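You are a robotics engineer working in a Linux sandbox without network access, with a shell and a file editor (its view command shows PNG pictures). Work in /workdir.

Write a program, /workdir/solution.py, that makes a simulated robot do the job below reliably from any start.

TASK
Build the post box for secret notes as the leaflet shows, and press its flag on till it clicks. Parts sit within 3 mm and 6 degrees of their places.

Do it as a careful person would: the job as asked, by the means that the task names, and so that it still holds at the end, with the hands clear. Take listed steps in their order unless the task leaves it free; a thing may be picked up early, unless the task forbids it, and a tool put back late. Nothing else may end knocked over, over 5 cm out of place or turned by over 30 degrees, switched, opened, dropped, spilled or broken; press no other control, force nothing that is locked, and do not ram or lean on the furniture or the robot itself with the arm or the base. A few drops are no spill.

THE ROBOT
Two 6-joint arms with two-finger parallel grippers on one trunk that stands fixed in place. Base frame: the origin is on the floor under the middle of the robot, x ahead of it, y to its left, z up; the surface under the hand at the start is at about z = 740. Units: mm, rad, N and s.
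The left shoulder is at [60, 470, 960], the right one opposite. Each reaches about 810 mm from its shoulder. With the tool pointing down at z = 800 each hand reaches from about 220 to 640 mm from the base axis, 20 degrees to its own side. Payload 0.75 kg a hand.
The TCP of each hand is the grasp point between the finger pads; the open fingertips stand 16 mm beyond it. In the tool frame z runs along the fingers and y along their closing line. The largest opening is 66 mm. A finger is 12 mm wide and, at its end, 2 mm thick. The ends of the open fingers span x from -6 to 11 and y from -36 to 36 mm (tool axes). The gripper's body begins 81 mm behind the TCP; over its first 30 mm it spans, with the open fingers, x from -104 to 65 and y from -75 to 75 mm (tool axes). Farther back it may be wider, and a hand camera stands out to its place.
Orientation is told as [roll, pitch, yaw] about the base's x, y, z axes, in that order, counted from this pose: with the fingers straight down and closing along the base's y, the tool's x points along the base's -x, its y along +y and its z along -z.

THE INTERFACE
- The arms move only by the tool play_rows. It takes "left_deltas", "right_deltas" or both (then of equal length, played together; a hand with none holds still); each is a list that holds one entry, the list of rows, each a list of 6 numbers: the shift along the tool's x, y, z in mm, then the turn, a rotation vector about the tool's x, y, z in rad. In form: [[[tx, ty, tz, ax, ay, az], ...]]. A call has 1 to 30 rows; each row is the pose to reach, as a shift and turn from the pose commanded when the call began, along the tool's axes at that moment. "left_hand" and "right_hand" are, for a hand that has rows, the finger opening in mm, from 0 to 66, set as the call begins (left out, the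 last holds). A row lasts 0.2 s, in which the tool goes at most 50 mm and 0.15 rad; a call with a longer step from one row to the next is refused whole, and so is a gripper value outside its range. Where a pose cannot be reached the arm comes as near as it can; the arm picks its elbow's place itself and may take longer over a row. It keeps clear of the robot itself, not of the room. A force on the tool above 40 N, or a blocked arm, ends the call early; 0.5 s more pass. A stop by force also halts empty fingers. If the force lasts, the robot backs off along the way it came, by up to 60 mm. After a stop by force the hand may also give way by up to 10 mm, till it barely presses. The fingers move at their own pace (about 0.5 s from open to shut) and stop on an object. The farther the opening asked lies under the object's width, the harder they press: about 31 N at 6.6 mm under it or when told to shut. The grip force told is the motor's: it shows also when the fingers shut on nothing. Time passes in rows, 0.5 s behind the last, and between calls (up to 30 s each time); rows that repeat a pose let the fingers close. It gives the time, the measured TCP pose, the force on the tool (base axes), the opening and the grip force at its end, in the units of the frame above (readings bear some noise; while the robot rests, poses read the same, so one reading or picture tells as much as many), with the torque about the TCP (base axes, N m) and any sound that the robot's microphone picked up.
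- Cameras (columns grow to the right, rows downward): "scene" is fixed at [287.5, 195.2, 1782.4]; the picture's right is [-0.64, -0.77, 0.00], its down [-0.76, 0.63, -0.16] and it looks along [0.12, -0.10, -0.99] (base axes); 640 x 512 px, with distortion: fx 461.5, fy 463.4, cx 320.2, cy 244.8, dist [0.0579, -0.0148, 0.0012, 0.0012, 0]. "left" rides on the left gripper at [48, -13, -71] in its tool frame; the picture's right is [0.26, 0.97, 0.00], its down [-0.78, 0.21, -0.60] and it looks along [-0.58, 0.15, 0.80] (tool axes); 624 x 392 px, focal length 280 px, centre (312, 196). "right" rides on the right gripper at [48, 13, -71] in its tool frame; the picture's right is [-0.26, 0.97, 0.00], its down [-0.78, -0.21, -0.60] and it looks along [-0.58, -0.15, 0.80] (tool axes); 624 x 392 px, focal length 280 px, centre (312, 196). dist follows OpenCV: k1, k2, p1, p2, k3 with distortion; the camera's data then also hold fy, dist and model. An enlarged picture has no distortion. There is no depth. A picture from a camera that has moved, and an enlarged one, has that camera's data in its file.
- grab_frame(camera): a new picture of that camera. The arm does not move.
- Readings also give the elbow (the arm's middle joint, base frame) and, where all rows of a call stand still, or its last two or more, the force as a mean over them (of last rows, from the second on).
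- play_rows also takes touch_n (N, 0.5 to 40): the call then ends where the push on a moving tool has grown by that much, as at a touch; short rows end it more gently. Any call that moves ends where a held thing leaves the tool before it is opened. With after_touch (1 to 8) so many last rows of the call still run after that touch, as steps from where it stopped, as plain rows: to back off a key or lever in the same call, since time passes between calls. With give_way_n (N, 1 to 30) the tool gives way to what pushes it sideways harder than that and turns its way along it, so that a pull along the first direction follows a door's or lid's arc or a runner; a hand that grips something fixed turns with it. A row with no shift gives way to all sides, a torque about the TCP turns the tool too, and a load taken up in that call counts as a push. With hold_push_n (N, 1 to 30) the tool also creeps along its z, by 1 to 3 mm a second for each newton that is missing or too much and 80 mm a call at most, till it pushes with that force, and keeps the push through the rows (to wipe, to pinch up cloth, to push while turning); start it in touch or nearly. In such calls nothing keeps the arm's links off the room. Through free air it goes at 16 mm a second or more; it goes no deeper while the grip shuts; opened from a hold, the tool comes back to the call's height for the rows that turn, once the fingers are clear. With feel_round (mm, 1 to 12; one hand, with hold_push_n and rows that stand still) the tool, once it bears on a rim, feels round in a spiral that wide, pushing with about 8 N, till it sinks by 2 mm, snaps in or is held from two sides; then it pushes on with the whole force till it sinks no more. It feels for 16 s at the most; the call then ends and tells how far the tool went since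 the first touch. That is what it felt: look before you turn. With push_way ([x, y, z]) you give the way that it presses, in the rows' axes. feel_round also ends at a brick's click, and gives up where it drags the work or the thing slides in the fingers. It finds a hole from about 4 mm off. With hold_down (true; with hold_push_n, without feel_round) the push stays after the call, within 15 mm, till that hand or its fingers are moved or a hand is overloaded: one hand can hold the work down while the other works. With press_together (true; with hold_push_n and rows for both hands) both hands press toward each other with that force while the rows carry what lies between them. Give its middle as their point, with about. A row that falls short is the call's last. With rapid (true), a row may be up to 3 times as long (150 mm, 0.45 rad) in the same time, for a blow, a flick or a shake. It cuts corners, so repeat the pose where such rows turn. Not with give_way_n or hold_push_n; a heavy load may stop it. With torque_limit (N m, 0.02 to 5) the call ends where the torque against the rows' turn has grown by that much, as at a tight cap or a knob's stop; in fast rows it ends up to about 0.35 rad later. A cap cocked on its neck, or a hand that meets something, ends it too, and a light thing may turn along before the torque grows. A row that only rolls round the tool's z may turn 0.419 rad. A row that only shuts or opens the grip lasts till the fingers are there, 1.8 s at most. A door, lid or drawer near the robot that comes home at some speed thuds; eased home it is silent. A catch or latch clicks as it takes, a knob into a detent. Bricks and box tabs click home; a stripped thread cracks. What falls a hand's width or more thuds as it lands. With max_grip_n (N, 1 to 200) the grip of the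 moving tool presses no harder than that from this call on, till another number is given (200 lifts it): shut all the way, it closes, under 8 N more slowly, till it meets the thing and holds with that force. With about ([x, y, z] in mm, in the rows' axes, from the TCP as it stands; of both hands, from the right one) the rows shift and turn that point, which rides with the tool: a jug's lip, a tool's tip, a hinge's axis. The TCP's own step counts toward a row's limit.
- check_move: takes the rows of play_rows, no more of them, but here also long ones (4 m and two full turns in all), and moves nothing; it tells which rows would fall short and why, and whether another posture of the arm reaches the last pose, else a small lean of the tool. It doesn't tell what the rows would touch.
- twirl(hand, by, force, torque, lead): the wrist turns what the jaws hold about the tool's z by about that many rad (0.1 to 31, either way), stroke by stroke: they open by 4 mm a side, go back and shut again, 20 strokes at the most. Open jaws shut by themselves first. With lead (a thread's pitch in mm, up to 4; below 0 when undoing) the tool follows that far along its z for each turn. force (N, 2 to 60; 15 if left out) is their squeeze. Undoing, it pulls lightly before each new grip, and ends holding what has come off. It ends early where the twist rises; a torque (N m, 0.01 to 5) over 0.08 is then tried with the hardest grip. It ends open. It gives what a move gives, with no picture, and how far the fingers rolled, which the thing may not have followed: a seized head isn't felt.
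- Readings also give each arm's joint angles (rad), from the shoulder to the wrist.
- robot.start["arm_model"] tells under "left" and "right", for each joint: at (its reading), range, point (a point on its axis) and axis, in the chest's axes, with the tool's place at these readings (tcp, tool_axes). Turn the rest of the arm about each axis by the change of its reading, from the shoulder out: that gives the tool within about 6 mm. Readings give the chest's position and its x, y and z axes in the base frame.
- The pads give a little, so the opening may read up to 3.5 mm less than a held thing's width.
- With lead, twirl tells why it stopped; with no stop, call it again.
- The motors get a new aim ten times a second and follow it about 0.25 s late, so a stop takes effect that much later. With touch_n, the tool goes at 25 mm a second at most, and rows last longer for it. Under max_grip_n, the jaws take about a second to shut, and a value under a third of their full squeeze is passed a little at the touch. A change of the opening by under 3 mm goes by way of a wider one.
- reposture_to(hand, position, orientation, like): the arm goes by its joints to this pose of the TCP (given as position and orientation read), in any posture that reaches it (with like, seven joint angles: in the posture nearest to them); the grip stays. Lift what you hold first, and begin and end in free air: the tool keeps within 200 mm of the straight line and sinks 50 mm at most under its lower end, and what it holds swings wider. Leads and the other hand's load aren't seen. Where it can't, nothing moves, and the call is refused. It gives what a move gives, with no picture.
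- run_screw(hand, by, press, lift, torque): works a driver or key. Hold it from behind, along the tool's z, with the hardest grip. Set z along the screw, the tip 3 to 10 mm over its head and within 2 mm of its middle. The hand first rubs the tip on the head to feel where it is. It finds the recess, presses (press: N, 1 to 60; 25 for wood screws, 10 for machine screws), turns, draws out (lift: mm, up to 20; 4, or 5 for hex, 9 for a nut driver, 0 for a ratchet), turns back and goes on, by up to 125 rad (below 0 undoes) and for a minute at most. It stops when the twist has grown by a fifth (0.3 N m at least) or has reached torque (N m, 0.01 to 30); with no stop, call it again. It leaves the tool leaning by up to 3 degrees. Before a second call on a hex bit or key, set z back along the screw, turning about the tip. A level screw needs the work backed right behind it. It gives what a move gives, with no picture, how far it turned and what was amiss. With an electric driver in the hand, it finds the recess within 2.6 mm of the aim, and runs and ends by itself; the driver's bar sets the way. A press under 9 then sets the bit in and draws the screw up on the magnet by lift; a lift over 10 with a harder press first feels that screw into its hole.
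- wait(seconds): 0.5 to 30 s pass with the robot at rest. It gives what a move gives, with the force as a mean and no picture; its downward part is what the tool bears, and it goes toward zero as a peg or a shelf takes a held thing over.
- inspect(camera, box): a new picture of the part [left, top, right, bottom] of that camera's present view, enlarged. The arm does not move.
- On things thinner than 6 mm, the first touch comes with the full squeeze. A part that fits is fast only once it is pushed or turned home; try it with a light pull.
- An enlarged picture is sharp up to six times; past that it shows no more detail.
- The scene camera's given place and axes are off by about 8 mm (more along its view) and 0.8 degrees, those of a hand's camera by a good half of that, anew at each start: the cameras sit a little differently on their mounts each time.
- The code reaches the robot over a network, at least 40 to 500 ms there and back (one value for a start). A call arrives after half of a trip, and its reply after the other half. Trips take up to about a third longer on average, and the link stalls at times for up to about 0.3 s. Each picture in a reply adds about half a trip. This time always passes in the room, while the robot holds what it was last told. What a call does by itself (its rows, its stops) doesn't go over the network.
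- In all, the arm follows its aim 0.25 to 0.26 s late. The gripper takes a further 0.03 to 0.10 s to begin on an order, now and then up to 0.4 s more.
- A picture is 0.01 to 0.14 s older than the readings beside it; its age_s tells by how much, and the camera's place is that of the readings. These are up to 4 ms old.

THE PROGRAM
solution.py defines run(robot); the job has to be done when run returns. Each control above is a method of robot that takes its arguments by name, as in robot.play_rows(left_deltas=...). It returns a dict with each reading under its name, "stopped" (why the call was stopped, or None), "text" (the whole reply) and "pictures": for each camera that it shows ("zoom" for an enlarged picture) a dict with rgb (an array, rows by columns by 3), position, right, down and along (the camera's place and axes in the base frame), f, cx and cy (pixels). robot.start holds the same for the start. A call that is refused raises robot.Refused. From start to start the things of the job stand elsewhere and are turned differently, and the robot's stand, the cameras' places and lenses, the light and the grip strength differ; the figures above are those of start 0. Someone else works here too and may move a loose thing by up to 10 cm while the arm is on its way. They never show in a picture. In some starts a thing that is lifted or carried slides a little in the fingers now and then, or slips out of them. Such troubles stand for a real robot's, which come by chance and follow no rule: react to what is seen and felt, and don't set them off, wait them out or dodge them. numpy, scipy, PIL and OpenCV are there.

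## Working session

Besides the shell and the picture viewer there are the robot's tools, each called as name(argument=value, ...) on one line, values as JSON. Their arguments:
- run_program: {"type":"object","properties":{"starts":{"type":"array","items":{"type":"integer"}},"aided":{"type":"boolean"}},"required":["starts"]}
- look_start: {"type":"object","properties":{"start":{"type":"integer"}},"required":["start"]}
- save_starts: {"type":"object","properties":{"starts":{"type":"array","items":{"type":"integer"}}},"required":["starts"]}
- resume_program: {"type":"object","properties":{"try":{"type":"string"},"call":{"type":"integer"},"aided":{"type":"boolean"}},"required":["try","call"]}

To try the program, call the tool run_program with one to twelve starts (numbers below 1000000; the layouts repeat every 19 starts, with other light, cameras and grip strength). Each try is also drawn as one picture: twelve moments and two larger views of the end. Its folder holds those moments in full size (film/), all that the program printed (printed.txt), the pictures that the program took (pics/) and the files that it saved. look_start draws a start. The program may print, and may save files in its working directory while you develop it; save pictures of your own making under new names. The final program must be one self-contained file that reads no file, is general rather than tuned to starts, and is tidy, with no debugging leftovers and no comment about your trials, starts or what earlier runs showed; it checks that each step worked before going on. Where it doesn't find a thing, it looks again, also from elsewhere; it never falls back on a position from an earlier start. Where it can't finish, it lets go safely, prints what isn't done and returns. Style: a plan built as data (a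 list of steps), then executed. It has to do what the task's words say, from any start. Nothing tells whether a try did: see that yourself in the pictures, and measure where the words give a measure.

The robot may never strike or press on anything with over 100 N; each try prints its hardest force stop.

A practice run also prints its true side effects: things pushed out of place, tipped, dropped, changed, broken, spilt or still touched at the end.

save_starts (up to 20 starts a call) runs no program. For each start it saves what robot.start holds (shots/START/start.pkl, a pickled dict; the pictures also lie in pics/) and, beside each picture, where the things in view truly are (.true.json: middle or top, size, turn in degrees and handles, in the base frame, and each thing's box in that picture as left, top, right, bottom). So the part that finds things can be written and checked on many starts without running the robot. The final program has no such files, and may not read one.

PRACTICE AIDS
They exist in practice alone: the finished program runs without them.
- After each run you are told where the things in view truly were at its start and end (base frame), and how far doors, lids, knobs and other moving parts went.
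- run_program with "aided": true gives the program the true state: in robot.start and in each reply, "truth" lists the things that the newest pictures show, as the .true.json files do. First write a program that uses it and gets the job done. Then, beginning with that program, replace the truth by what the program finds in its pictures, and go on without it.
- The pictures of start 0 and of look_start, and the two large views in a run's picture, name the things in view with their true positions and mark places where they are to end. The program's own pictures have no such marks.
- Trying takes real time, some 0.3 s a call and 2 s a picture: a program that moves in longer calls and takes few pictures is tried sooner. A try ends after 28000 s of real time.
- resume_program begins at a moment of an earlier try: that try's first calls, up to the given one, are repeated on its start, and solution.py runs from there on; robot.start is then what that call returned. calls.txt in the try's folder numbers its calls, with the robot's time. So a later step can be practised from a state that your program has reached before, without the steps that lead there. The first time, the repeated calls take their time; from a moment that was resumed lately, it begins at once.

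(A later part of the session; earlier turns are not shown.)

```bash
cd /workdir; ls; ls dev dev/src; wc -l dev/src/*; cat dev/src/10_geometry.py dev/src/20_shapes.py
```

```text
dev
pics
runs
shots
solution.py
start0
dev:
__pycache__
a.png
b.png
build.py
c.png
col.py
d.png
dbg.py
dv.py
e.png
ex0.py
ex1.py
ex2.py
ex3.py
ex4.py
ex5.py
ex6.py
ex7.py
fing.py
fing2.py
fk1.py
fk2.py
lay.py
layouts.pkl
m.py
m0.png
m1.png
m2.png
m3.png
m4.png
meas.py
meas2.py
mont.py
p.py
pl.py
plot.py
sol.py
src
vis.py
xl.py

dev/src:
10_geometry.py
20_shapes.py
30_vision.py
40_arm.py
50_plan.py
60_job.py
  123 dev/src/10_geometry.py
  224 dev/src/20_shapes.py
  289 dev/src/30_vision.py
  272 dev/src/40_arm.py
  105 dev/src/50_plan.py
  226 dev/src/60_job.py
 1239 total
"""Builds the note post box: base, four posts, four walls, roof and flag.

Every part is located by fitting its edges in the pictures. One hand carries a
part while the other hand's camera watches it go in. Units: mm, rad, N, s.
"""
import functools
import itertools
import math

import cv2
import numpy as np
from numpy.linalg import inv, norm
from scipy.ndimage import gaussian_filter1d
from scipy.optimize import least_squares
from scipy.spatial.transform import Rotation

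TABLE = 740.0
UP = np.array([0.0, 0.0, 1.0])
DOWNWARD = np.diag([-1.0, 1.0, -1.0])  # tool axes at orientation [0, 0, 0]
QUARTER = np.pi / 2


class Trouble(Exception):
    """A step did not work out."""


# ---------------------------------------------------------------- geometry

def unit(v):
    v = np.asarray(v, float)
    return v / np.maximum(norm(v, axis=-1, keepdims=True), 1e-12)


def skew(v):
    return np.array([[0, -v[2], v[1]], [v[2], 0, -v[0]], [-v[1], v[0], 0.0]])


def turn(vector):
    """The rotation matrix of a rotation vector."""
    angle = max(float(np.sqrt(np.dot(vector, vector))), 1e-12)
    k = skew(np.asarray(vector) / angle)
    return np.eye(3) + np.sin(angle) * k + (1 - np.cos(angle)) * k @ k


def rotvec(rotation):
    axis = np.array([rotation[2, 1] - rotation[1, 2], rotation[0, 2] - rotation[2, 0], rotation[1, 0] - rotation[0, 1]])
    sine, cosine = math.sqrt(axis @ axis) / 2, (rotation.trace() - 1) / 2
    if cosine < -0.9:
        return Rotation.from_matrix(rotation).as_rotvec()
    return axis * (math.atan2(sine, cosine) / max(2 * sine, 1e-12))


def spin(angle):
    c, s = math.cos(angle), math.sin(angle)
    return np.array([[c, -s, 0], [s, c, 0], [0, 0, 1.0]])


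def pitch(angle):
    c, s = math.cos(angle), math.sin(angle)
    return np.array([[c, 0, s], [0, 1.0, 0], [-s, 0, c]])


def pose(position=(0, 0, 0), rotation=np.eye(3)):
    result = np.eye(4)
    result[:3, :3], result[:3, 3] = rotation, position
    return result


def upright(x, y, yaw, z=TABLE):
    return pose((x, y, z), spin(yaw))


def yaw_of(frame):
    return np.arctan2(frame[1, 0] - frame[0, 1], frame[0, 0] + frame[1, 1])


def tilt_of(frame):
    return np.arccos(np.clip(frame[2, 2], -1, 1))


def wrap(angle, period=2 * np.pi):
    return (angle + period / 2) % period - period / 2


def apply(frame, points):
    return np.asarray(points, float) @ frame[:3, :3].T + frame[:3, 3]


def shifted(frame, offset):
    return pose(frame[:3, 3] + offset, frame[:3, :3])


def nudged(frame, twist):
    """The frame moved by a shift and a turn about its own origin, in base axes."""
    return pose(frame[:3, 3] + twist[:3], turn(twist[3:]) @ frame[:3, :3])


def difference(frame, other):
    """The twist that takes the other frame to this one."""
    return np.r_[frame[:3, 3] - other[:3, 3], rotvec(frame[:3, :3] @ other[:3, :3].T)]


def line(start, end, step=25.0):
    """Frames along the straight way from start to end, without the start."""
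    twist = difference(end, start)
    count = int(max(norm(twist[:3]), 300 * norm(twist[3:])) / step) + 1
    return [nudged(start, twist * (i + 1) / count) for i in range(count)]


def about(point, vector):
    """A turn about a point."""
    rotation = turn(vector)
    return pose(point - rotation @ point, rotation)


def rectangle(half_x, half_y, x=0.0, y=0.0):
    return [(x - half_x, y - half_y), (x + half_x, y - half_y),
            (x + half_x, y + half_y), (x - half_x, y + half_y)]


def grid(*axes):
    return np.array(list(itertools.product(*axes)), float)


# ---------------------------------------------------------------- the parts

WOOD, RED, BLUE, YELLOW, WHITE, BLACK, GREEN = range(7)
ON_EDGE = np.array([[0, 0, 1.0], [1, 0, 0], [0, 1, 0]])  # stands a drawn outline up in the y-z plane


class Shape:
    """Sample points on a part's edges, and the boxes that fill it."""

    def __init__(self, colour):
        self.colour = colour
        self.samples, self.boxes, self.edges = [], [], 0

    def edge(self, start, end, face_a, face_b, radius=0.0, colour=None):
        """An edge between two faces; with no faces, one flank of a cylinder."""
        start, end = np.array(start, float), np.array(end, float)
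        length = norm(end - start)
        margin = min(1.5 / length, 0.35)
        for share in np.linspace(margin, 1 - margin, int(np.clip(length / 3, 2, 20))):
            self.samples.append(np.r_[start + (end - start) * share, (end - start) / length, face_a, face_b,
                                      radius, self.colour if colour is None else colour, self.edges])
        self.edges += 1

    def prism(self, outline, low, high, radius=0.0, axes=np.eye(3), ends=(-1, 1), sides=True, colour=None):
        corners = np.c_[np.array(outline, float), np.zeros(len(outline))]
        along = unit(np.roll(corners, -1, 0) - corners)
        outward = np.cross(along, UP)
        for i, j in zip(range(len(corners)), np.roll(range(len(corners)), -1)):
            edges = [(corners[i] + UP * z, corners[j] + UP * z, UP * end, outward[i])
                     for end, z in ((-1, low), (1, high)) if end in ends]
            if sides and np.cross(along[i], along[j])[2] > 0:
                edges.append((corners[j] + UP * low, corners[j] + UP * high, outward[i], outward[j]))
            for edge in edges:
                self.edge(*(np.array(edge) @ axes.T), radius, colour)

    def cylinder(self, size, low, high, radius, ends=(-1, 1), colour=None):
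        colour = self.colour if colour is None else colour
        count = 28 if size > 5 else 12
        for end in ends:
            for i in range(count):
                out = turn(UP * 2 * np.pi * i / count)[:, 0]
                self.samples.append(np.r_[out * size + UP * (high if end > 0 else low), np.cross(UP, out),
                                          UP * end, out, radius, colour, self.edges + 4 * i // count])
            self.edges += 4
        for flank in (-size, size):
            self.edge(UP * low, UP * high, 0 * UP, 0 * UP, flank, colour)
        for x, y in ((0.92, 0.38), (0.71, 0.71), (0.38, 0.92)):
            self.box((-x * size, -y * size, low), (x * size, y * size, high))

    def box(self, low, high):
        self.boxes.append((low, high))

    def finish(self):
        table = np.array(self.samples)
        self.points, self.tangents, self.face_a, self.face_b = (table[:, i:i + 3] for i in (0, 3, 6, 9))
        self.radii, self.colours, self.edge_of = table[:, 12], table[:, 13].astype(int), table[:, 14].astype(int)
        self.boxes = np.array(self.boxes, float).reshape(-1, 2, 3)
        low, high = self.points.min(0), self.points.max(0)
        self.corners = grid(*zip(low, high))
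        self.middle, self.radius = (low + high) / 2, norm(high - low) / 2
        self.sparse = self.points[np.unique(np.round(self.points / 7), axis=0, return_index=True)[1]]
        return self

    def outline(self, eye):
        """The edge points as seen from the eye: place, whether it shows, whether
        it is a silhouette, and the direction away from the part."""
        sight = unit(eye - self.points)
        a, b = (self.face_a * sight).sum(1), (self.face_b * sight).sum(1)
        flank = ~self.face_a.any(1)
        bisector = self.face_a + self.face_b
        away = unit(np.cross(self.tangents, sight))
        away *= np.sign(np.where(flank, self.radii, (away * bisector).sum(1)))[:, None]
        silhouette = flank | (a * b < 0)
        core = self.points - bisector * (self.radii / (1 + (self.face_a * self.face_b).sum(1)))[:, None]
        points = core + np.abs(self.radii)[:, None] * np.where(silhouette[:, None], away, unit(bisector))
        shows = (flank | (np.maximum(a, b) > 0.08)) & ~self.hides(points, eye, -0.45)
        return points, shows, silhouette, away

    def hides(self, points, eye, margin):
        """Which of the points this shape covers from the eye."""
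        rays = (eye - points)[:, None]
        rays = np.where(np.abs(rays) < 1e-9, 1e-9, rays)
        near = (self.boxes[:, 0] - margin - points[:, None]) / rays
        far = (self.boxes[:, 1] + margin - points[:, None]) / rays
        enter, leave = np.minimum(near, far).max(2), np.maximum(near, far).min(2)
        return ((enter < leave) & (leave * norm(rays, axis=2) > 1.5) & (enter < 1)).any(1)

    def distance(self, points):
        """How far each point is from the solid."""
        beyond = np.maximum(self.boxes[:, 0] - points[:, None], points[:, None] - self.boxes[:, 1])
        return norm(np.maximum(beyond, 0), axis=2).min(1)


# Each part's origin is the middle of its underside.
BASE_TOP, SOCKET_FLOOR, SOCKET_PLACE, SOCKET_HALF = 20.0, 6.0, 42.0, 10.3
POST_HEIGHT, WALL_HEIGHT, PLUG_HEIGHT, KNOB_TOP, PEG_TOP = 90.0, 75.0, 6.0, 41.0, 50.0
RACK_SLOTS = ((-57.0, RED), (-19.0, BLUE), (19.0, YELLOW), (57.0, BLUE))


def base_shape():
    shape = Shape(WOOD)
    shape.prism(rectangle(62, 62), 0, BASE_TOP)
    inner, outer = SOCKET_PLACE - SOCKET_HALF, SOCKET_PLACE + SOCKET_HALF
    for x, y in rectangle(SOCKET_PLACE, SOCKET_PLACE):
        shape.prism(rectangle(SOCKET_HALF, SOCKET_HALF, x, y)[::-1], SOCKET_FLOOR, BASE_TOP, ends=(1,), sides=False)
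    for low, high in ((-62, -outer), (-inner, inner), (outer, 62)):
        shape.box((low, -62, 0), (high, 62, BASE_TOP))
        shape.box((-62, low, 0), (62, high, BASE_TOP))
    return shape.finish()


def post_shape():
    """A post with its grooves facing +x and +y."""
    shape, g = Shape(WOOD), 2.3
    shape.prism([(-10, -10), (10, -10), (10, -g), (5, -g), (5, g), (10, g), (10, 10), (g, 10), (g, 5), (-g, 5),
                 (-g, 10), (-10, 10)], 0, POST_HEIGHT, 0.9)
    for low, high in (((-10, -10), (10, -g)), ((-10, -10), (-g, 10)), ((-10, -10), (5, 5)), ((g, g), (10, 10))):
        shape.box((*low, 0), (*high, POST_HEIGHT))
    return shape.finish()


def wall_shape(colour):
    """A wall in the y-z plane; the slotted one shows its envelope toward -x."""
    shape, w, h, c = Shape(colour), 36.5, WALL_HEIGHT, 3.0
    shape.prism([(c - w, 0), (w - c, 0), (w, c), (w, h - c), (w - c, h), (c - w, h), (-w, h - c), (-w, c)],
                -2, 2, 0.2, ON_EDGE, sides=False)
    shape.box((-2, -w, c), (2, w, h - c))
    shape.box((-2, c - w, 0), (2, w - c, h))
    return shape.finish()


def rack_shape():
    shape = Shape(WHITE)
    shape.prism(rectangle(75, 48), 0, 18)
    shape.box((-75, -48, 0), (75, 48, 18))
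    return shape.finish()


def roof_shape():
    shape, a, b = Shape(RED), 39.0, 31.0
    shape.prism(rectangle(58, 58), PLUG_HEIGHT, PLUG_HEIGHT + 4, 0.8)
    shape.box((-58, -58, PLUG_HEIGHT), (58, 58, PLUG_HEIGHT + 4))
    for half, top in ((45, 14), (32, 18), (18, 22)):
        shape.box((-half, -half, PLUG_HEIGHT), (half, half, top))
    shape.box((-a, -b, 0), (a, b, PLUG_HEIGHT))
    shape.box((-b, -a, 0), (b, a, PLUG_HEIGHT))
    shape.cylinder(11, 24, KNOB_TOP, 0.8, colour=WOOD)
    shape.cylinder(3, KNOB_TOP, PEG_TOP, 1.0, ends=(1,), colour=WOOD)
    return shape.finish()


def flag_shape():
    """The flag with its pennant toward +y."""
    shape = Shape(WHITE)
    shape.cylinder(9, 0, 16, 0.8)
    shape.cylinder(2, 16, 55, 0, ends=())
    shape.prism([(2, 40), (26, 48), (2, 56)], -0.5, 0.5, 0, ON_EDGE, sides=False, colour=YELLOW)
    shape.box((-0.5, 0, 44), (0.5, 14, 52))
    return shape.finish()


FINGERTIP = np.array([(10.3, 8.45, 1.0), (7.27, 0.47, 17.1), (-2.68, 0.17, 16.5), (-8.38, 1.77, 1.0)])


def finger_shape(opening):
    """The outline of both fingertips as the hand's own camera sees it, in tool axes."""
    shape = Shape(BLACK)
    for side in (-1, 1):
        corners = (FINGERTIP + (0, opening / 2, 0)) * (1, side, 1)
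        inside = corners.mean(0) + (0, 3 * side, -5)
        for start, end in zip(corners, corners[1:]):
            sight = unit(np.array([48, 0, -71]) - start)
            away = unit(np.cross(end - start, sight))
            away *= np.sign(away @ (start - inside))
            for offset in (0.0, 0.5):
                shape.edge(start + unit(end - start) * offset, end, unit(away + sight), unit(away - sight))
    return shape.finish()


@functools.cache
def hand_shape(opening):
    """The boxes that hold the gripper, in tool axes."""
    shape = Shape(BLACK)
    for low, high, back, front, thick in (
            (12, 17, -4, 7.5, 3.5), (7, 12, -6, 9, 6), (-3, 7, -9, 12, 10), (-15, -3, -12, 15, 15),
            (-30, -15, -17, 19, 21), (-42, -30, -23, 24, 27), (-81, -42, -28, 28, 34)):
        shape.box((back, opening / 2, low), (front, opening / 2 + thick, high))
        shape.box((back, -opening / 2 - thick, low), (front, -opening / 2, high))
    shape.box((-28, -77, -111), (28, 77, -72))
    shape.box((25, -30, -98), (68, 30, -60))
    shape.box((-106, -30, -150), (-25, 30, -84))
    shape.box((-36, -40, -240), (36, 40, -111))
    shape.boxes = np.array(shape.boxes, float)
    shape.points = shape.sparse = np.vstack([grid(*zip(low, high)) for low, high in shape.boxes])
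    shape.middle, shape.radius = np.array([0, 0, -110.0]), 160.0
    return shape


SHAPES = {"base": base_shape(), "post": post_shape(), "rack": rack_shape(), "roof": roof_shape(),
          "flag": flag_shape(), "red wall": wall_shape(RED), "blue wall": wall_shape(BLUE),
          "yellow wall": wall_shape(YELLOW)}


class Body:
    """Something with a pose in the base frame: a part or a camera."""

    def __init__(self, kind, frame, shape=None):
        self.kind, self.frame = kind, frame
        self.shape = shape or SHAPES.get(kind)
        self.seat = None  # once built in: its pose on the base

    @property
    def position(self):
        return self.frame[:3, 3]

    @property
    def middle(self):
        return apply(self.frame, self.shape.middle)

    @property
    def corners(self):
        return apply(self.frame, self.shape.corners)
```

```bash
cd /workdir; cat dev/src/30_vision.py
```

```text
# ---------------------------------------------------------------- seeing

def chroma(rgb):
    logs = np.log(rgb + 8.0)
    return logs[..., 0] - logs[..., 1], logs[..., 2] - logs[..., 1]


def colour_cast(rgb):
    """How a camera tints its pictures, judged by the green table."""
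    a, b = chroma(rgb.astype(np.float32))
    table = (a < -0.07) & (b < -0.05) & (a + b < -0.2) & (rgb[..., 1] > 60)
    if table.mean() < 0.03:
        return np.array([0.01, -0.06])
    return np.array([np.median(a[table]) + 0.22, np.median(b[table]) + 0.15])


class View:
    """A picture without distortion, and the camera that took it."""

    def __init__(self, picture, camera, cast):
        self.camera, self.f = camera, picture["f"]
        self.centre = np.array([picture["cx"], picture["cy"]]) - 0.5
        self.rgb = picture["rgb"].astype(np.float32)
        self.size = np.array(self.rgb.shape[1::-1])
        smooth = cv2.GaussianBlur(self.rgb, (0, 0), 0.8)
        a, b = chroma(smooth)
        a, b, light = a - cast[0], b - cast[1], smooth.max(2)
        hue, strength = np.degrees(np.arctan2(-b, a)), np.hypot(a, b)
        robot = (light < 24) | ((light < 62) & (strength < 0.27))
        self.masks = np.array([
            (hue > 28) & (hue < 108) & (strength > 0.14) & ~robot,
            (np.abs(hue) < 28) & (strength > 0.3) & ~robot,
            (hue > -165) & (hue < -60) & (strength > 0.15) & ~robot,
            (hue > 66) & (hue < 112) & (strength > 0.42) & ~robot,
            (strength < 0.2) & (light > 62),
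            robot,
            ((hue > 112) | (hue < -165)) & (strength > 0.12) & ~robot])
        thick = cv2.morphologyEx(robot.astype(np.uint8), cv2.MORPH_OPEN, np.ones((5, 5), np.uint8))
        self.covered = cv2.dilate(thick, np.ones((7, 7), np.uint8)) > 0
        self.edge_maps = {}

    def project(self, points):
        local = apply(inv(self.camera.frame), points)
        return local[..., :2] / np.maximum(local[..., 2:], 1.0) * self.f + self.centre

    def ray(self, pixels):
        flat = (np.asarray(pixels, float) - self.centre) / self.f
        return unit(np.concatenate([flat, np.ones_like(flat[..., :1])], -1)) @ self.camera.frame[:3, :3].T

    def at_height(self, pixels, z):
        ray = self.ray(pixels)
        return self.camera.position + ray * (z - self.camera.position[2]) / np.minimum(ray[..., 2:], -1e-3)

    def scale(self, point):
        """Pixels to the millimetre at a point."""
        return self.f / max(apply(inv(self.camera.frame), point)[2], 1.0)

    def inside(self, pixels, margin=3):
        return ((pixels > margin) & (pixels < self.size - 1 - margin)).all(-1)

    def index(self, pixels):
        whole = np.clip(np.round(pixels), 0, self.size - 1).astype(int)
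        return whole[..., 1], whole[..., 0]

    def sample(self, pixels):
        pixels = pixels.astype(np.float32)
        return cv2.remap(self.rgb, pixels[..., 0], pixels[..., 1], cv2.INTER_LINEAR, borderMode=cv2.BORDER_REPLICATE)

    def edge_map(self, colour, step):
        """For eight directions, how much each spot of the picture shrunk by step
        looks like an edge beside this colour."""
        if (colour, step) not in self.edge_maps:
            def shrink(image):
                return cv2.resize(image.astype(np.float32), None, fx=1 / step, fy=1 / step,
                                  interpolation=cv2.INTER_AREA)
            logs = cv2.GaussianBlur(np.log(shrink(self.rgb) + 25), (0, 0), 1.1)
            gx, gy = cv2.Sobel(logs, -1, 1, 0) / 8, cv2.Sobel(logs, -1, 0, 1) / 8
            near = cv2.dilate(shrink(self.masks[colour]), np.ones((3, 3), np.uint8))
            unknown = (shrink(self.covered) > 0.5) & (colour != BLACK)
            maps = []
            for angle in np.arange(8) * np.pi / 8:
                c, s = np.cos(angle), np.sin(angle)
                across, along = norm(gx * c + gy * s, axis=2), norm(gy * c - gx * s, axis=2)
                maps.append(np.where(unknown, 0.3, near * (0.15 + 0.85 * np.clip((across - along) / 0.07, 0, 1))))
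            self.edge_maps[colour, step] = np.array(maps, np.float32)
        return self.edge_maps[colour, step]


class Contour:
    """The edge points of a body that should show in a view."""

    def __init__(self, view, body, others=(), frame=None):
        frame = body.frame if frame is None else frame
        shape, eye = body.shape, view.camera.position
        points, shows, silhouette, away = shape.outline(apply(inv(frame), eye))
        world = apply(frame, points)
        for other in others:
            if other is not body and shows.any():
                back = inv(other.frame)
                shows[shows] = ~other.shape.hides(apply(back, world[shows]), apply(back, eye), 0.3)
        pixels = view.project(world)
        along = view.project(apply(frame, points + 0.1 * shape.tangents)) - pixels
        shows &= norm(along, axis=1) > 0.02 * view.scale(world.mean(0))
        normals = unit(along[:, ::-1] * (1, -1))
        normals *= np.where(((view.project(apply(frame, points + 0.1 * away)) - pixels) * normals).sum(1) < 0,
                            -1, 1)[:, None]
        self.points, self.pixels, self.normals = points[shows], pixels[shows], normals[shows]
        self.silhouette, self.colours, self.edges = silhouette[shows], shape.colours[shows], shape.edge_of[shows]


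class Match:
    """Where the picture's edges lie beside a body's contour, within reach pixels."""

    def __init__(self, view, body, others, reach, shift=(0, 0)):
        self.view, self.body = view, body
        contour = Contour(view, body, others)
        contour.pixels = contour.pixels + shift
        free = view.inside(contour.pixels)
        if body.shape.colour != BLACK:
            free &= ~view.covered[view.index(contour.pixels)]
        self.expected = int(free.sum())
        pixels, normals = contour.pixels[free], contour.normals[free]
        offsets, found = self.search(pixels, normals, contour.colours[free], contour.silhouette[free], reach)
        self.points, self.normals = contour.points[free][found], normals[found]
        self.targets = (pixels + offsets[:, None] * normals)[found]
        self.offsets, self.edges = offsets[found], contour.edges[free][found]
        self.scale = view.scale(body.middle)

    def search(self, pixels, normals, colours, silhouette, reach):
        view, rows = self.view, np.arange(len(pixels))
        if not len(pixels):
            return np.zeros(0), np.zeros(0, bool)
        steps = np.arange(-np.ceil(reach) - 4, np.ceil(reach) + 4.1, 0.5)
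        line = pixels[:, None] + steps[None, :, None] * normals[:, None]
        along = (normals[:, ::-1] * (1, -1))[:, None]
        profile = sum(view.sample(line + k * along) for k in (-1.5, -0.5, 0.5, 1.5)) / 4
        slope = 2 * norm(gaussian_filter1d(profile, 1.6, axis=1, order=1), axis=2)
        contrast = slope / (gaussian_filter1d(profile.mean(2), 2.5, axis=1) + 25)
        own = view.masks[(colours[:, None], *view.index(line))]
        inner = np.roll(own, 3, 1) | np.roll(own, 5, 1)
        outer = np.roll(own, -3, 1) | np.roll(own, -5, 1)
        peak = (slope >= np.roll(slope, 1, 1)) & (slope > np.roll(slope, -1, 1)) & (np.abs(steps) <= reach)
        peak &= (inner | (outer & ~silhouette[:, None])) & (contrast > 0.022)
        if self.body.shape.colour != BLACK:
            peak &= ~view.covered[view.index(line)]
        merit = peak * np.minimum(contrast, 0.25) ** 0.7 * np.exp(-(steps / reach) ** 2)
        best = np.clip(merit.argmax(1), 1, len(steps) - 2)
        a, b, c = slope[rows, best - 1], slope[rows, best], slope[rows, best + 1]
        fraction = np.clip(0.5 * (a - c) / np.minimum(a - 2 * b + c, -1e-9), -0.5, 0.5)
        return steps[best] + 0.5 * fraction, merit[rows, best] > 0

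    @property
    def agreeing(self):
        return int((np.abs(self.offsets) < 0.7 + 0.15 * self.scale).sum())


class Prior:
    """What is known of a body's pose beforehand: in the base frame, or on an anchor body.
    The spreads of shift and turn hold at a pivot, a frame on the body, and along its axes."""

    def __init__(self, body, shift, twist, anchor=None, frame=None, pivot=np.eye(4)):
        self.body, self.anchor, self.pivot = body, anchor, pivot
        self.frame = body.frame if frame is None else frame
        self.spread = np.r_[np.ones(3) * shift, np.ones(3) * twist]


def standing(body, shift=20.0, twist=0.3):
    """The prior of a thing that stands on the table."""
    return Prior(body, (shift, shift, 0.1), (0.001, 0.001, twist),
                 frame=upright(*body.position[:2], yaw_of(body.frame)))


class Fit:
    """Moves the bodies and cameras that have priors till the bodies' edges lie on the pictures' edges.
    Groups of bodies are first sought, each as a whole, up to search mm from their places."""

    def __init__(self, views, bodies, priors, others=(), reaches=(6, 4, 3, 2, 2), groups=(), search=0.0):
        self.free = list(dict.fromkeys(prior.body for prior in priors))
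        others = list(dict.fromkeys([*bodies, *others]))
        if search:
            self.matches = []
            for view, group in itertools.product(views, groups):
                contours = [Contour(view, body, others) for body in group]
                shift, merit = slide(view, contours, search * view.scale(group[0].middle))
                if merit > 0.08:
                    self.matches += [Match(view, body, others, 6, shift) for body in group]
            for softness in (500, 60, 20):
                self.step(priors, softness)
        for reach in reaches:
            self.matches = [Match(view, body, others, reach) for view in views for body in bodies]
            for _ in range(2):
                self.step(priors, reach)
        self.matches = [Match(view, body, others, 3) for view in views for body in bodies]

    def columns(self, body):
        start = 6 * self.free.index(body)
        return slice(start, start + 6)

    def step(self, priors, reach):
        size = 6 * len(self.free)
        blocks, errors = [], []
        for match in self.matches:
            view, body = match.view, match.body
            world = apply(body.frame, match.points)
            local = apply(inv(view.camera.frame), world)
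            error = ((view.project(world) - match.targets) * match.normals).sum(1)
            slope = np.c_[match.normals, -(match.normals * local[:, :2]).sum(1) / local[:, 2]]
            slope = (slope * view.f / local[:, 2:]) @ view.camera.frame[:3, :3].T
            block = np.zeros((len(error), size))
            for mover, sign in ((body, 1), (view.camera, -1)):
                if mover in self.free:
                    block[:, self.columns(mover)] = sign * np.c_[slope, np.cross(world - mover.position, slope)]
            noise = 0.5 + 0.15 * match.scale
            weight = 1 / noise / np.sqrt(1 + (error / max(0.3 * reach, 0.4 * noise)) ** 2) ** 1.5
            blocks.append(block * weight[:, None])
            errors.append(error * weight)
        for prior in priors:
            wanted = (prior.anchor.frame @ prior.frame if prior.anchor else prior.frame) @ prior.pivot
            weight = np.kron(np.eye(2), wanted[:3, :3].T) / prior.spread[:, None]
            block = np.zeros((6, size))
            for mover, sign in ((prior.body, 1), (prior.anchor, -1)):
                if mover in self.free:
                    carry = np.eye(6)
                    carry[:3, 3:] = -skew(wanted[:3, 3] - mover.position)
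                    block[:, self.columns(mover)] = sign * weight @ carry
            blocks.append(block)
            errors.append(weight @ difference(prior.body.frame @ prior.pivot, wanted))
        system = np.vstack(blocks)
        self.covariance = inv(system.T @ system)
        change = -self.covariance @ system.T @ np.concatenate(errors)
        for body in self.free:
            body.frame = nudged(body.frame, change[self.columns(body)])

    def support(self, bodies=None, view=None):
        """The share of the expected edge points that the pictures bear out."""
        chosen = [m for m in self.matches if (bodies is None or m.body in bodies) and view in (None, m.view)]
        return sum(m.agreeing for m in chosen) / (sum(m.expected for m in chosen) + 8)


def slide(view, contours, reach):
    """The shift in pixels, up to reach, that lays contours best on the picture's edges, and its merit."""
    step = int(np.clip(round(reach / 22), 1, 4))
    span = int(reach / step) + 1
    total, count = np.zeros((2 * span + 1, 2 * span + 1), np.float32), 0
    for contour in contours:
        directions = np.round(np.arctan2(contour.normals[:, 1], contour.normals[:, 0]) * 8 / np.pi).astype(int) % 8
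        spots = np.round((contour.pixels + 0.5) / step - 0.5).astype(int)
        for (x, y), direction, colour in zip(spots, directions, contour.colours):
            layer = view.edge_map(colour, step)[direction]
            left, top = max(x - span, 0), max(y - span, 0)
            right, bottom = min(x + span + 1, layer.shape[1]), min(y + span + 1, layer.shape[0])
            if left < right and top < bottom:
                total[top - y + span:bottom - y + span, left - x + span:right - x + span] += \
                    layer[top:bottom, left:right] - 0.3
                count += 1
    offsets = np.arange(-span, span + 1)
    total = total / max(count, 20) - 0.04 * (offsets[:, None] ** 2 + offsets ** 2) / span ** 2
    y, x = np.unravel_index(total.argmax(), total.shape)
    return np.array([offsets[x], offsets[y]]) * step, float(total[y, x])


def aim_camera(view, bodies, others, reach, rolls=(0.0,), ranges=(0.0,)):
    """Turns the view's camera so that the bodies fall on their pictures, up to reach mm away."""
    camera, first = view.camera, view.camera.frame
    middle = np.mean([body.middle for body in bodies], 0)
    sight, best = middle - camera.position, None
    for roll, farther in itertools.product(rolls, ranges):
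        camera.frame = nudged(first, np.r_[-sight * farther, unit(sight) * roll])
        shift, merit = slide(view, [Contour(view, body, others) for body in bodies], reach * view.scale(middle))
        if best is None or merit > best[0]:
            seen = view.ray(view.project(middle) + shift)
            best = merit, nudged(camera.frame, np.r_[0, 0, 0, np.cross(seen, unit(middle - camera.position))])
    camera.frame = best[1]


def place_body(view, body, others, guesses, reach, level=False):
    """Each guessed pose slid, up to reach mm, onto the body's picture; the best come first.
    With level it slides at its height, else across the line of sight."""
    ranked = []
    for guess in guesses:
        middle = apply(guess, body.shape.middle)
        shift, merit = slide(view, [Contour(view, body, others, guess)], reach * view.scale(middle))
        pixel = view.project(middle) + shift
        moved = view.at_height(pixel, middle[2]) if level else \
            view.camera.position + view.ray(pixel) * norm(middle - view.camera.position)
        ranked.append((merit, shifted(guess, moved - middle)))
    return [frame for _, frame in sorted(ranked, key=lambda entry: -entry[0])]
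```

```bash
cd /workdir; cat dev/src/40_arm.py
```

```text
# ---------------------------------------------------------------- the arms

UPPER_ARM, ELBOW_BEND, FOREARM, HAND = 305.85, 0.196, 300.0, 199.75
REACH = 596.0  # how far the wrist may go from the shoulder
OPEN = 66


def picture_frame(picture):
    axes = np.array([picture["right"], picture["down"], picture["along"]]).T
    return pose(picture["position"], Rotation.from_matrix(axes).as_matrix())


class Arm:
    """One arm. Its frames are true ones: the readings corrected by the calibration."""

    def __init__(self, robot, name):
        self.robot, self.name = robot, name
        start, model = robot.start, robot.start["arm_model"][name]
        self.side = 1 if name == "left" else -1
        self.signs = np.array([-self.side, 1, 1, -self.side, 1, -self.side])
        self.shoulder = np.add(model["point"][1], start["chest position"])
        self.limits = np.delete(np.array(model["range"]), 2, 0) + (0.08, -0.08)
        self.offsets = np.zeros(6)
        self.read(start)
        self.given = start["pictures"][name]
        self.given_mount = inv(self.tool) @ picture_frame(self.given)
        self.mount = self.given_mount
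        self.cast = colour_cast(self.given["rgb"])
        self.sag = np.array([0, 22, 11, 0, 0, 0]) / 1000  # how far each joint rests from its command
        self.play_of = np.array([5, 14, 9, 2.5, 2, 4]) / 1000  # and how far friction holds it back
        self.command = None
        self.opening, self.load, self.grip, self.grasp = OPEN, None, None, None
        self.sight = self.mount  # the camera's mount as the last close look showed it

    # kinematics

    def forward(self, q):
        upper, fore = q[1] + ELBOW_BEND, q[1] + q[2]
        out = UPPER_ARM * math.sin(upper) + FOREARM * math.sin(fore)
        wrist = self.shoulder + (out * math.cos(q[0]), out * math.sin(q[0]),
                                 UPPER_ARM * math.cos(upper) + FOREARM * math.cos(fore))
        rotation = spin(q[0]) @ pitch(fore) @ spin(q[3]) @ pitch(q[4]) @ spin(q[5])
        return pose(wrist + HAND * rotation[:, 2], rotation)

    def wrist(self, frame):
        """Where the wrist is from the shoulder."""
        return frame[:3, 3] - HAND * frame[:3, 2] - self.shoulder

    def inverse(self, frame):
        x, y, z = self.wrist(frame)
        out, far = math.hypot(x, y), min(math.sqrt(x * x + y * y + z * z), UPPER_ARM + FOREARM - 0.5)
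        upper = math.atan2(out, z) - math.acos((UPPER_ARM ** 2 + far ** 2 - FOREARM ** 2) / (2 * UPPER_ARM * far))
        fore = math.atan2(out - UPPER_ARM * math.sin(upper), z - UPPER_ARM * math.cos(upper))
        waist = math.atan2(y, x)
        r = (spin(waist) @ pitch(fore)).T @ frame[:3, :3]
        return np.array([waist, upper - ELBOW_BEND, fore - upper + ELBOW_BEND, math.atan2(r[1, 2], r[0, 2]),
                         math.acos(min(r[2, 2], 1)), math.atan2(r[2, 1], -r[2, 0])])

    def reaches(self, frame, margin=0.0):
        if not 230 < norm(self.wrist(frame)) < REACH - margin:
            return False
        q = self.inverse(frame) - self.offsets
        spare = np.minimum(q - self.limits[:, 0], self.limits[:, 1] - q)
        return spare.min() > margin / 100 and q[4] > 0.3 and abs(q[3]) < 1.7

    def read(self, reply):
        """Takes in a reply; the joint readings are refined by the finer position reading."""
        q = np.delete(reply[self.name + "_joint angles"], 2) * self.signs
        place = self.forward(q)[:3, 3]
        slopes = np.array([self.forward(q + step)[:3, 3] - place for step in np.eye(6) * 1e-4]).T * 1e4
        gain = slopes.T @ inv(slopes @ slopes.T + np.eye(3) * 200 ** 2 / 4)
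        self.q = q + gain @ (reply[self.name + "_position"] - place)
        self.width = reply[self.name + "_gripper_width"]
        self.force = np.array(reply[self.name + "_contact_force"])

    @property
    def tool(self):
        return self.forward(self.q + self.offsets)

    @property
    def camera(self):
        return self.tool @ self.mount

    # motion

    def took(self, reply):
        self.read(reply)
        if self.load:
            self.load.frame = self.tool @ self.grip
        return reply

    def anchor(self):
        """Makes the commanded pose known again, hardly moving the arm."""
        self.aim, self.ways, self.trim = self.q, np.zeros(6), np.zeros(6)
        self.command = self.forward(self.q - self.sag)
        self.took(self.robot.reposture_to(
            hand=self.name, position=self.command[:3, 3].tolist(), like=np.insert(self.q * self.signs, 2, 0).tolist(),
            orientation=Rotation.from_matrix(self.command[:3, :3] @ DOWNWARD).as_euler("xyz").tolist()))

    def commands(self, frames):
        """The poses to command so that the joints, which trail behind by their friction, run through the frames."""
        result, last = [], self.command
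        for frame in frames:
            goal = self.inverse(frame) - self.offsets
            self.ways = np.clip(self.ways + (goal - self.aim) / 0.004, -1, 1)
            self.aim = goal
            command = self.forward(goal - self.sag + self.ways * self.play_of + self.trim)
            result += line(last, command, 44)
            last = command
        return result

    def play(self, commands, opening=None, **options):
        """Plays commanded poses; tells why the motion was stopped, if it was."""
        if opening is not None:
            self.opening = options[self.name + "_hand"] = opening
        for first in range(0, len(commands), 30):
            rows = [inv(self.command) @ command for command in commands[first:first + 30]]
            options[self.name + "_deltas"] = [[[*map(float, row[:3, 3]), *map(float, rotvec(row[:3, :3]))]
                                               for row in rows]]
            self.command = self.command @ rows[-1]
            reply = self.took(self.robot.play_rows(**options))
            if reply["stopped"]:
                self.anchor()
                return reply["stopped"]
        return None

    def follow(self, frames, free=True, **options):
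        """Runs through true frames. In free air it learns how far the joints trail."""
        if self.command is None:
            self.anchor()
        if free:
            self.aim, self.ways, self.trim = self.q, np.zeros(6), np.zeros(6)
        before = self.q
        stopped = self.play(self.commands(frames), **options)
        if free and not stopped:
            error = np.clip(self.q - self.aim, -0.015, 0.015)
            self.sag = self.sag + error * np.where(np.abs(self.q - before) > 0.1, 0.5, 0.25)
            self.play_of = np.clip(self.play_of - 0.15 * error * self.ways, 0, 0.025)
        return stopped

    def move(self, frame, step=25.0, **options):
        return self.follow(line(self.tool, frame, step), **options)

    def settle(self, frame, tolerance, tip=(0, 0, 0), tries=8):
        """Corrects till a point on the tool is within tolerance (mm along x, y, z) of where the frame puts it."""
        for _ in range(tries):
            if (np.abs(apply(self.tool, tip) - apply(frame, tip)) < tolerance).all():
                return True
            self.follow([frame])
        return False

    def plumb(self, rise, step, **options):
        """Goes on straight up or down from the last aim, keeping the trim."""
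        aim = self.forward(self.aim + self.offsets)
        return self.follow(line(aim, shifted(aim, UP * rise), step), False, **options)

    def sink(self, frame, tip, step=0.35):
        """Goes down to the frame slowly, and so evenly. The wrist, whose joints stick least, is trimmed
        so that a point on the tool comes over, and turns like, its place in that frame."""
        tip, q = pose(tip), self.q + self.offsets
        slopes = np.array([difference(self.forward(q + step) @ tip, self.tool @ tip) for step in np.eye(6)[3:] * 1e-4])
        error = difference(frame @ tip, self.tool @ tip)
        change = np.linalg.solve(slopes.T[[0, 1, 5]] * 1e4, error[[0, 1, 5]])
        self.trim[3:] = np.clip(self.trim[3:] + change * (1.0, 0.65, 1.0), -0.035, 0.035)
        return self.plumb(min(error[2], -0.7), step)

    def fingers(self, opening, **options):
        self.play([self.command] * 4, opening, **options)

    # seeing

    def picture(self, points=None, margin=10.0):
        """A view from the hand's camera, enlarged on the points if any are given."""
        picture = take_picture(self.robot, self.name, self.given, self.camera, points, margin)
        return View(picture, Body("camera", self.camera), self.cast)

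    def viewpoint(self, target, distance, azimuth, elevation, above=0.26):
        """The tool frame at which the camera sees the target over the fingertips, looking toward azimuth."""
        axes = spin(azimuth) @ pitch(elevation + above) @ np.array([[0, 0, 1.0], [-1, 0, 0], [0, -1, 0]])
        eye = target - distance * (spin(azimuth) @ pitch(elevation))[:, 0]
        return pose(eye, axes) @ inv(self.mount)

    def body(self, frame=None):
        return Body("hand", self.tool if frame is None else frame, hand_shape(round(self.width)))

    # travel

    def lowest(self, frame):
        points = apply(frame, hand_shape(self.opening).points)
        if self.load:
            points = np.vstack([points, apply(frame @ self.grip, self.load.shape.corners)])
        return points[:, 2].min()

    def raised(self, frame, floor):
        """The frame lifted till hand and load clear the floor, and drawn in till the arm reaches it."""
        frame = shifted(frame, UP * max(floor - self.lowest(frame), 0))
        wrist = self.wrist(frame)
        out, most = norm(wrist[:2]), math.sqrt(max((REACH - 4) ** 2 - wrist[2] ** 2, 1))
        return shifted(frame, wrist * (1, 1, 0) * (np.clip(out, min(220, most), most) / out - 1))

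    def route(self, goal, floor):
        """Up over the floor, across, and down to the goal."""
        start, end = self.raised(self.tool, floor), self.raised(goal, floor)
        q_start, q_end = self.inverse(start), self.inverse(end)
        count = int(max(norm(end[:3, 3] - start[:3, 3]) / 35, np.abs(q_end - q_start)[3:].max() / 0.11)) + 1
        across = []
        for share in np.arange(1, count + 1) / count:
            frame = self.forward(q_start + share * (q_end - q_start))
            wrist = self.wrist(start) + share * (self.wrist(end) - self.wrist(start))
            across.append(self.raised(shifted(frame, wrist - self.wrist(frame)), floor))
        return line(self.tool, start) + across + line(end, goal, 20)


def take_picture(robot, name, given, camera, points, margin):
    """A camera's whole picture, or the part of it that shows the points with a margin in mm."""
    if points is None:
        return robot.grab_frame(camera=name)["pictures"][name]
    local = apply(inv(camera), points)
    depth = np.maximum(local[:, 2:], 20.0)
    flat, size = local[:, :2] / depth, np.array(given["rgb"].shape[1::-1])
    bulge = 1 + given.get("dist", [0])[0] * np.minimum((flat ** 2).sum(1, keepdims=True), 1)
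    pixels, border = flat * bulge * given["f"] + (given["cx"], given["cy"]), margin * given["f"] / depth
    low, high = np.clip((pixels - border).min(0), 0, size), np.clip((pixels + border).max(0), 0, size)
    span = size * np.clip(((high - low) / size).max(), 1 / 6, 1)
    corner = np.clip((low + high - span) / 2, 0, size - span)
    return robot.inspect(camera=name, box=[int(round(v)) for v in (*corner, *(corner + span))])["pictures"]["zoom"]


class Sighting:
    """Where a hand's camera stood in one picture of a thing that rests on the table."""

    def __init__(self, arm, body, fit, view):
        self.arm, self.body, self.q = arm, body, arm.q.copy()
        self.assumed, self.camera = body.frame, view.camera.frame
        columns = fit.columns(view.camera)
        slack = np.diag([0.6, 0.6, 0.6, 0.003, 0.003, 0.003]) ** 2
        self.weight = np.linalg.cholesky(inv(4 * fit.covariance[columns, columns] + slack)).T


def calibrate(arms, sightings):
    """Finds the joints' offsets, the cameras' mounts and the sighted things' places. Gives each sighting's misfit."""
    bodies = list(dict.fromkeys(sighting.body for sighting in sightings))
    first = [np.r_[body.position[:2], yaw_of(body.frame)] for body in bodies]
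    arm_spread = np.r_[0.02, 0.02, 0.02, 0.05, 0.05, 0.05, 6.0, 6.0, 6.0, 0.006, 0.006, 0.006]
    spread = np.concatenate([arm_spread] * len(arms) + [(15.0, 15.0, 0.1)] * len(bodies))

    def misfits(scaled):
        values = scaled * spread
        for arm, own in zip(arms, values[:12 * len(arms)].reshape(-1, 12)):
            arm.offsets, arm.mount = own[:6], nudged(arm.given_mount, own[6:])
        for body, place, change in zip(bodies, first, values[12 * len(arms):].reshape(-1, 3)):
            body.frame = upright(*(place + change))
        return np.array([s.weight @ difference(
            s.assumed @ inv(s.body.frame) @ s.arm.forward(s.q + s.arm.offsets) @ s.arm.mount, s.camera)
            for s in sightings])

    solution = least_squares(lambda scaled: np.r_[misfits(scaled).ravel(), scaled], np.zeros(len(spread)),
                             loss="soft_l1", f_scale=2.0, max_nfev=25)
    return norm(misfits(solution.x), axis=1)


def clearance(frame, opening, bodies):
    """How near a hand at this frame comes to the table and the bodies."""
    hand, back = hand_shape(opening), inv(frame)
    corners = apply(frame, hand.points)
    gaps = [corners[:, 2].min() - TABLE]
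    for body in bodies:
        if hand.distance(apply(back, body.middle[None]))[0] < body.shape.radius + 30:
            gaps.append(hand.distance(apply(back @ body.frame, body.shape.sparse)).min())
            gaps.append(body.shape.distance(apply(inv(body.frame), corners)).min())
    return min(gaps)
```

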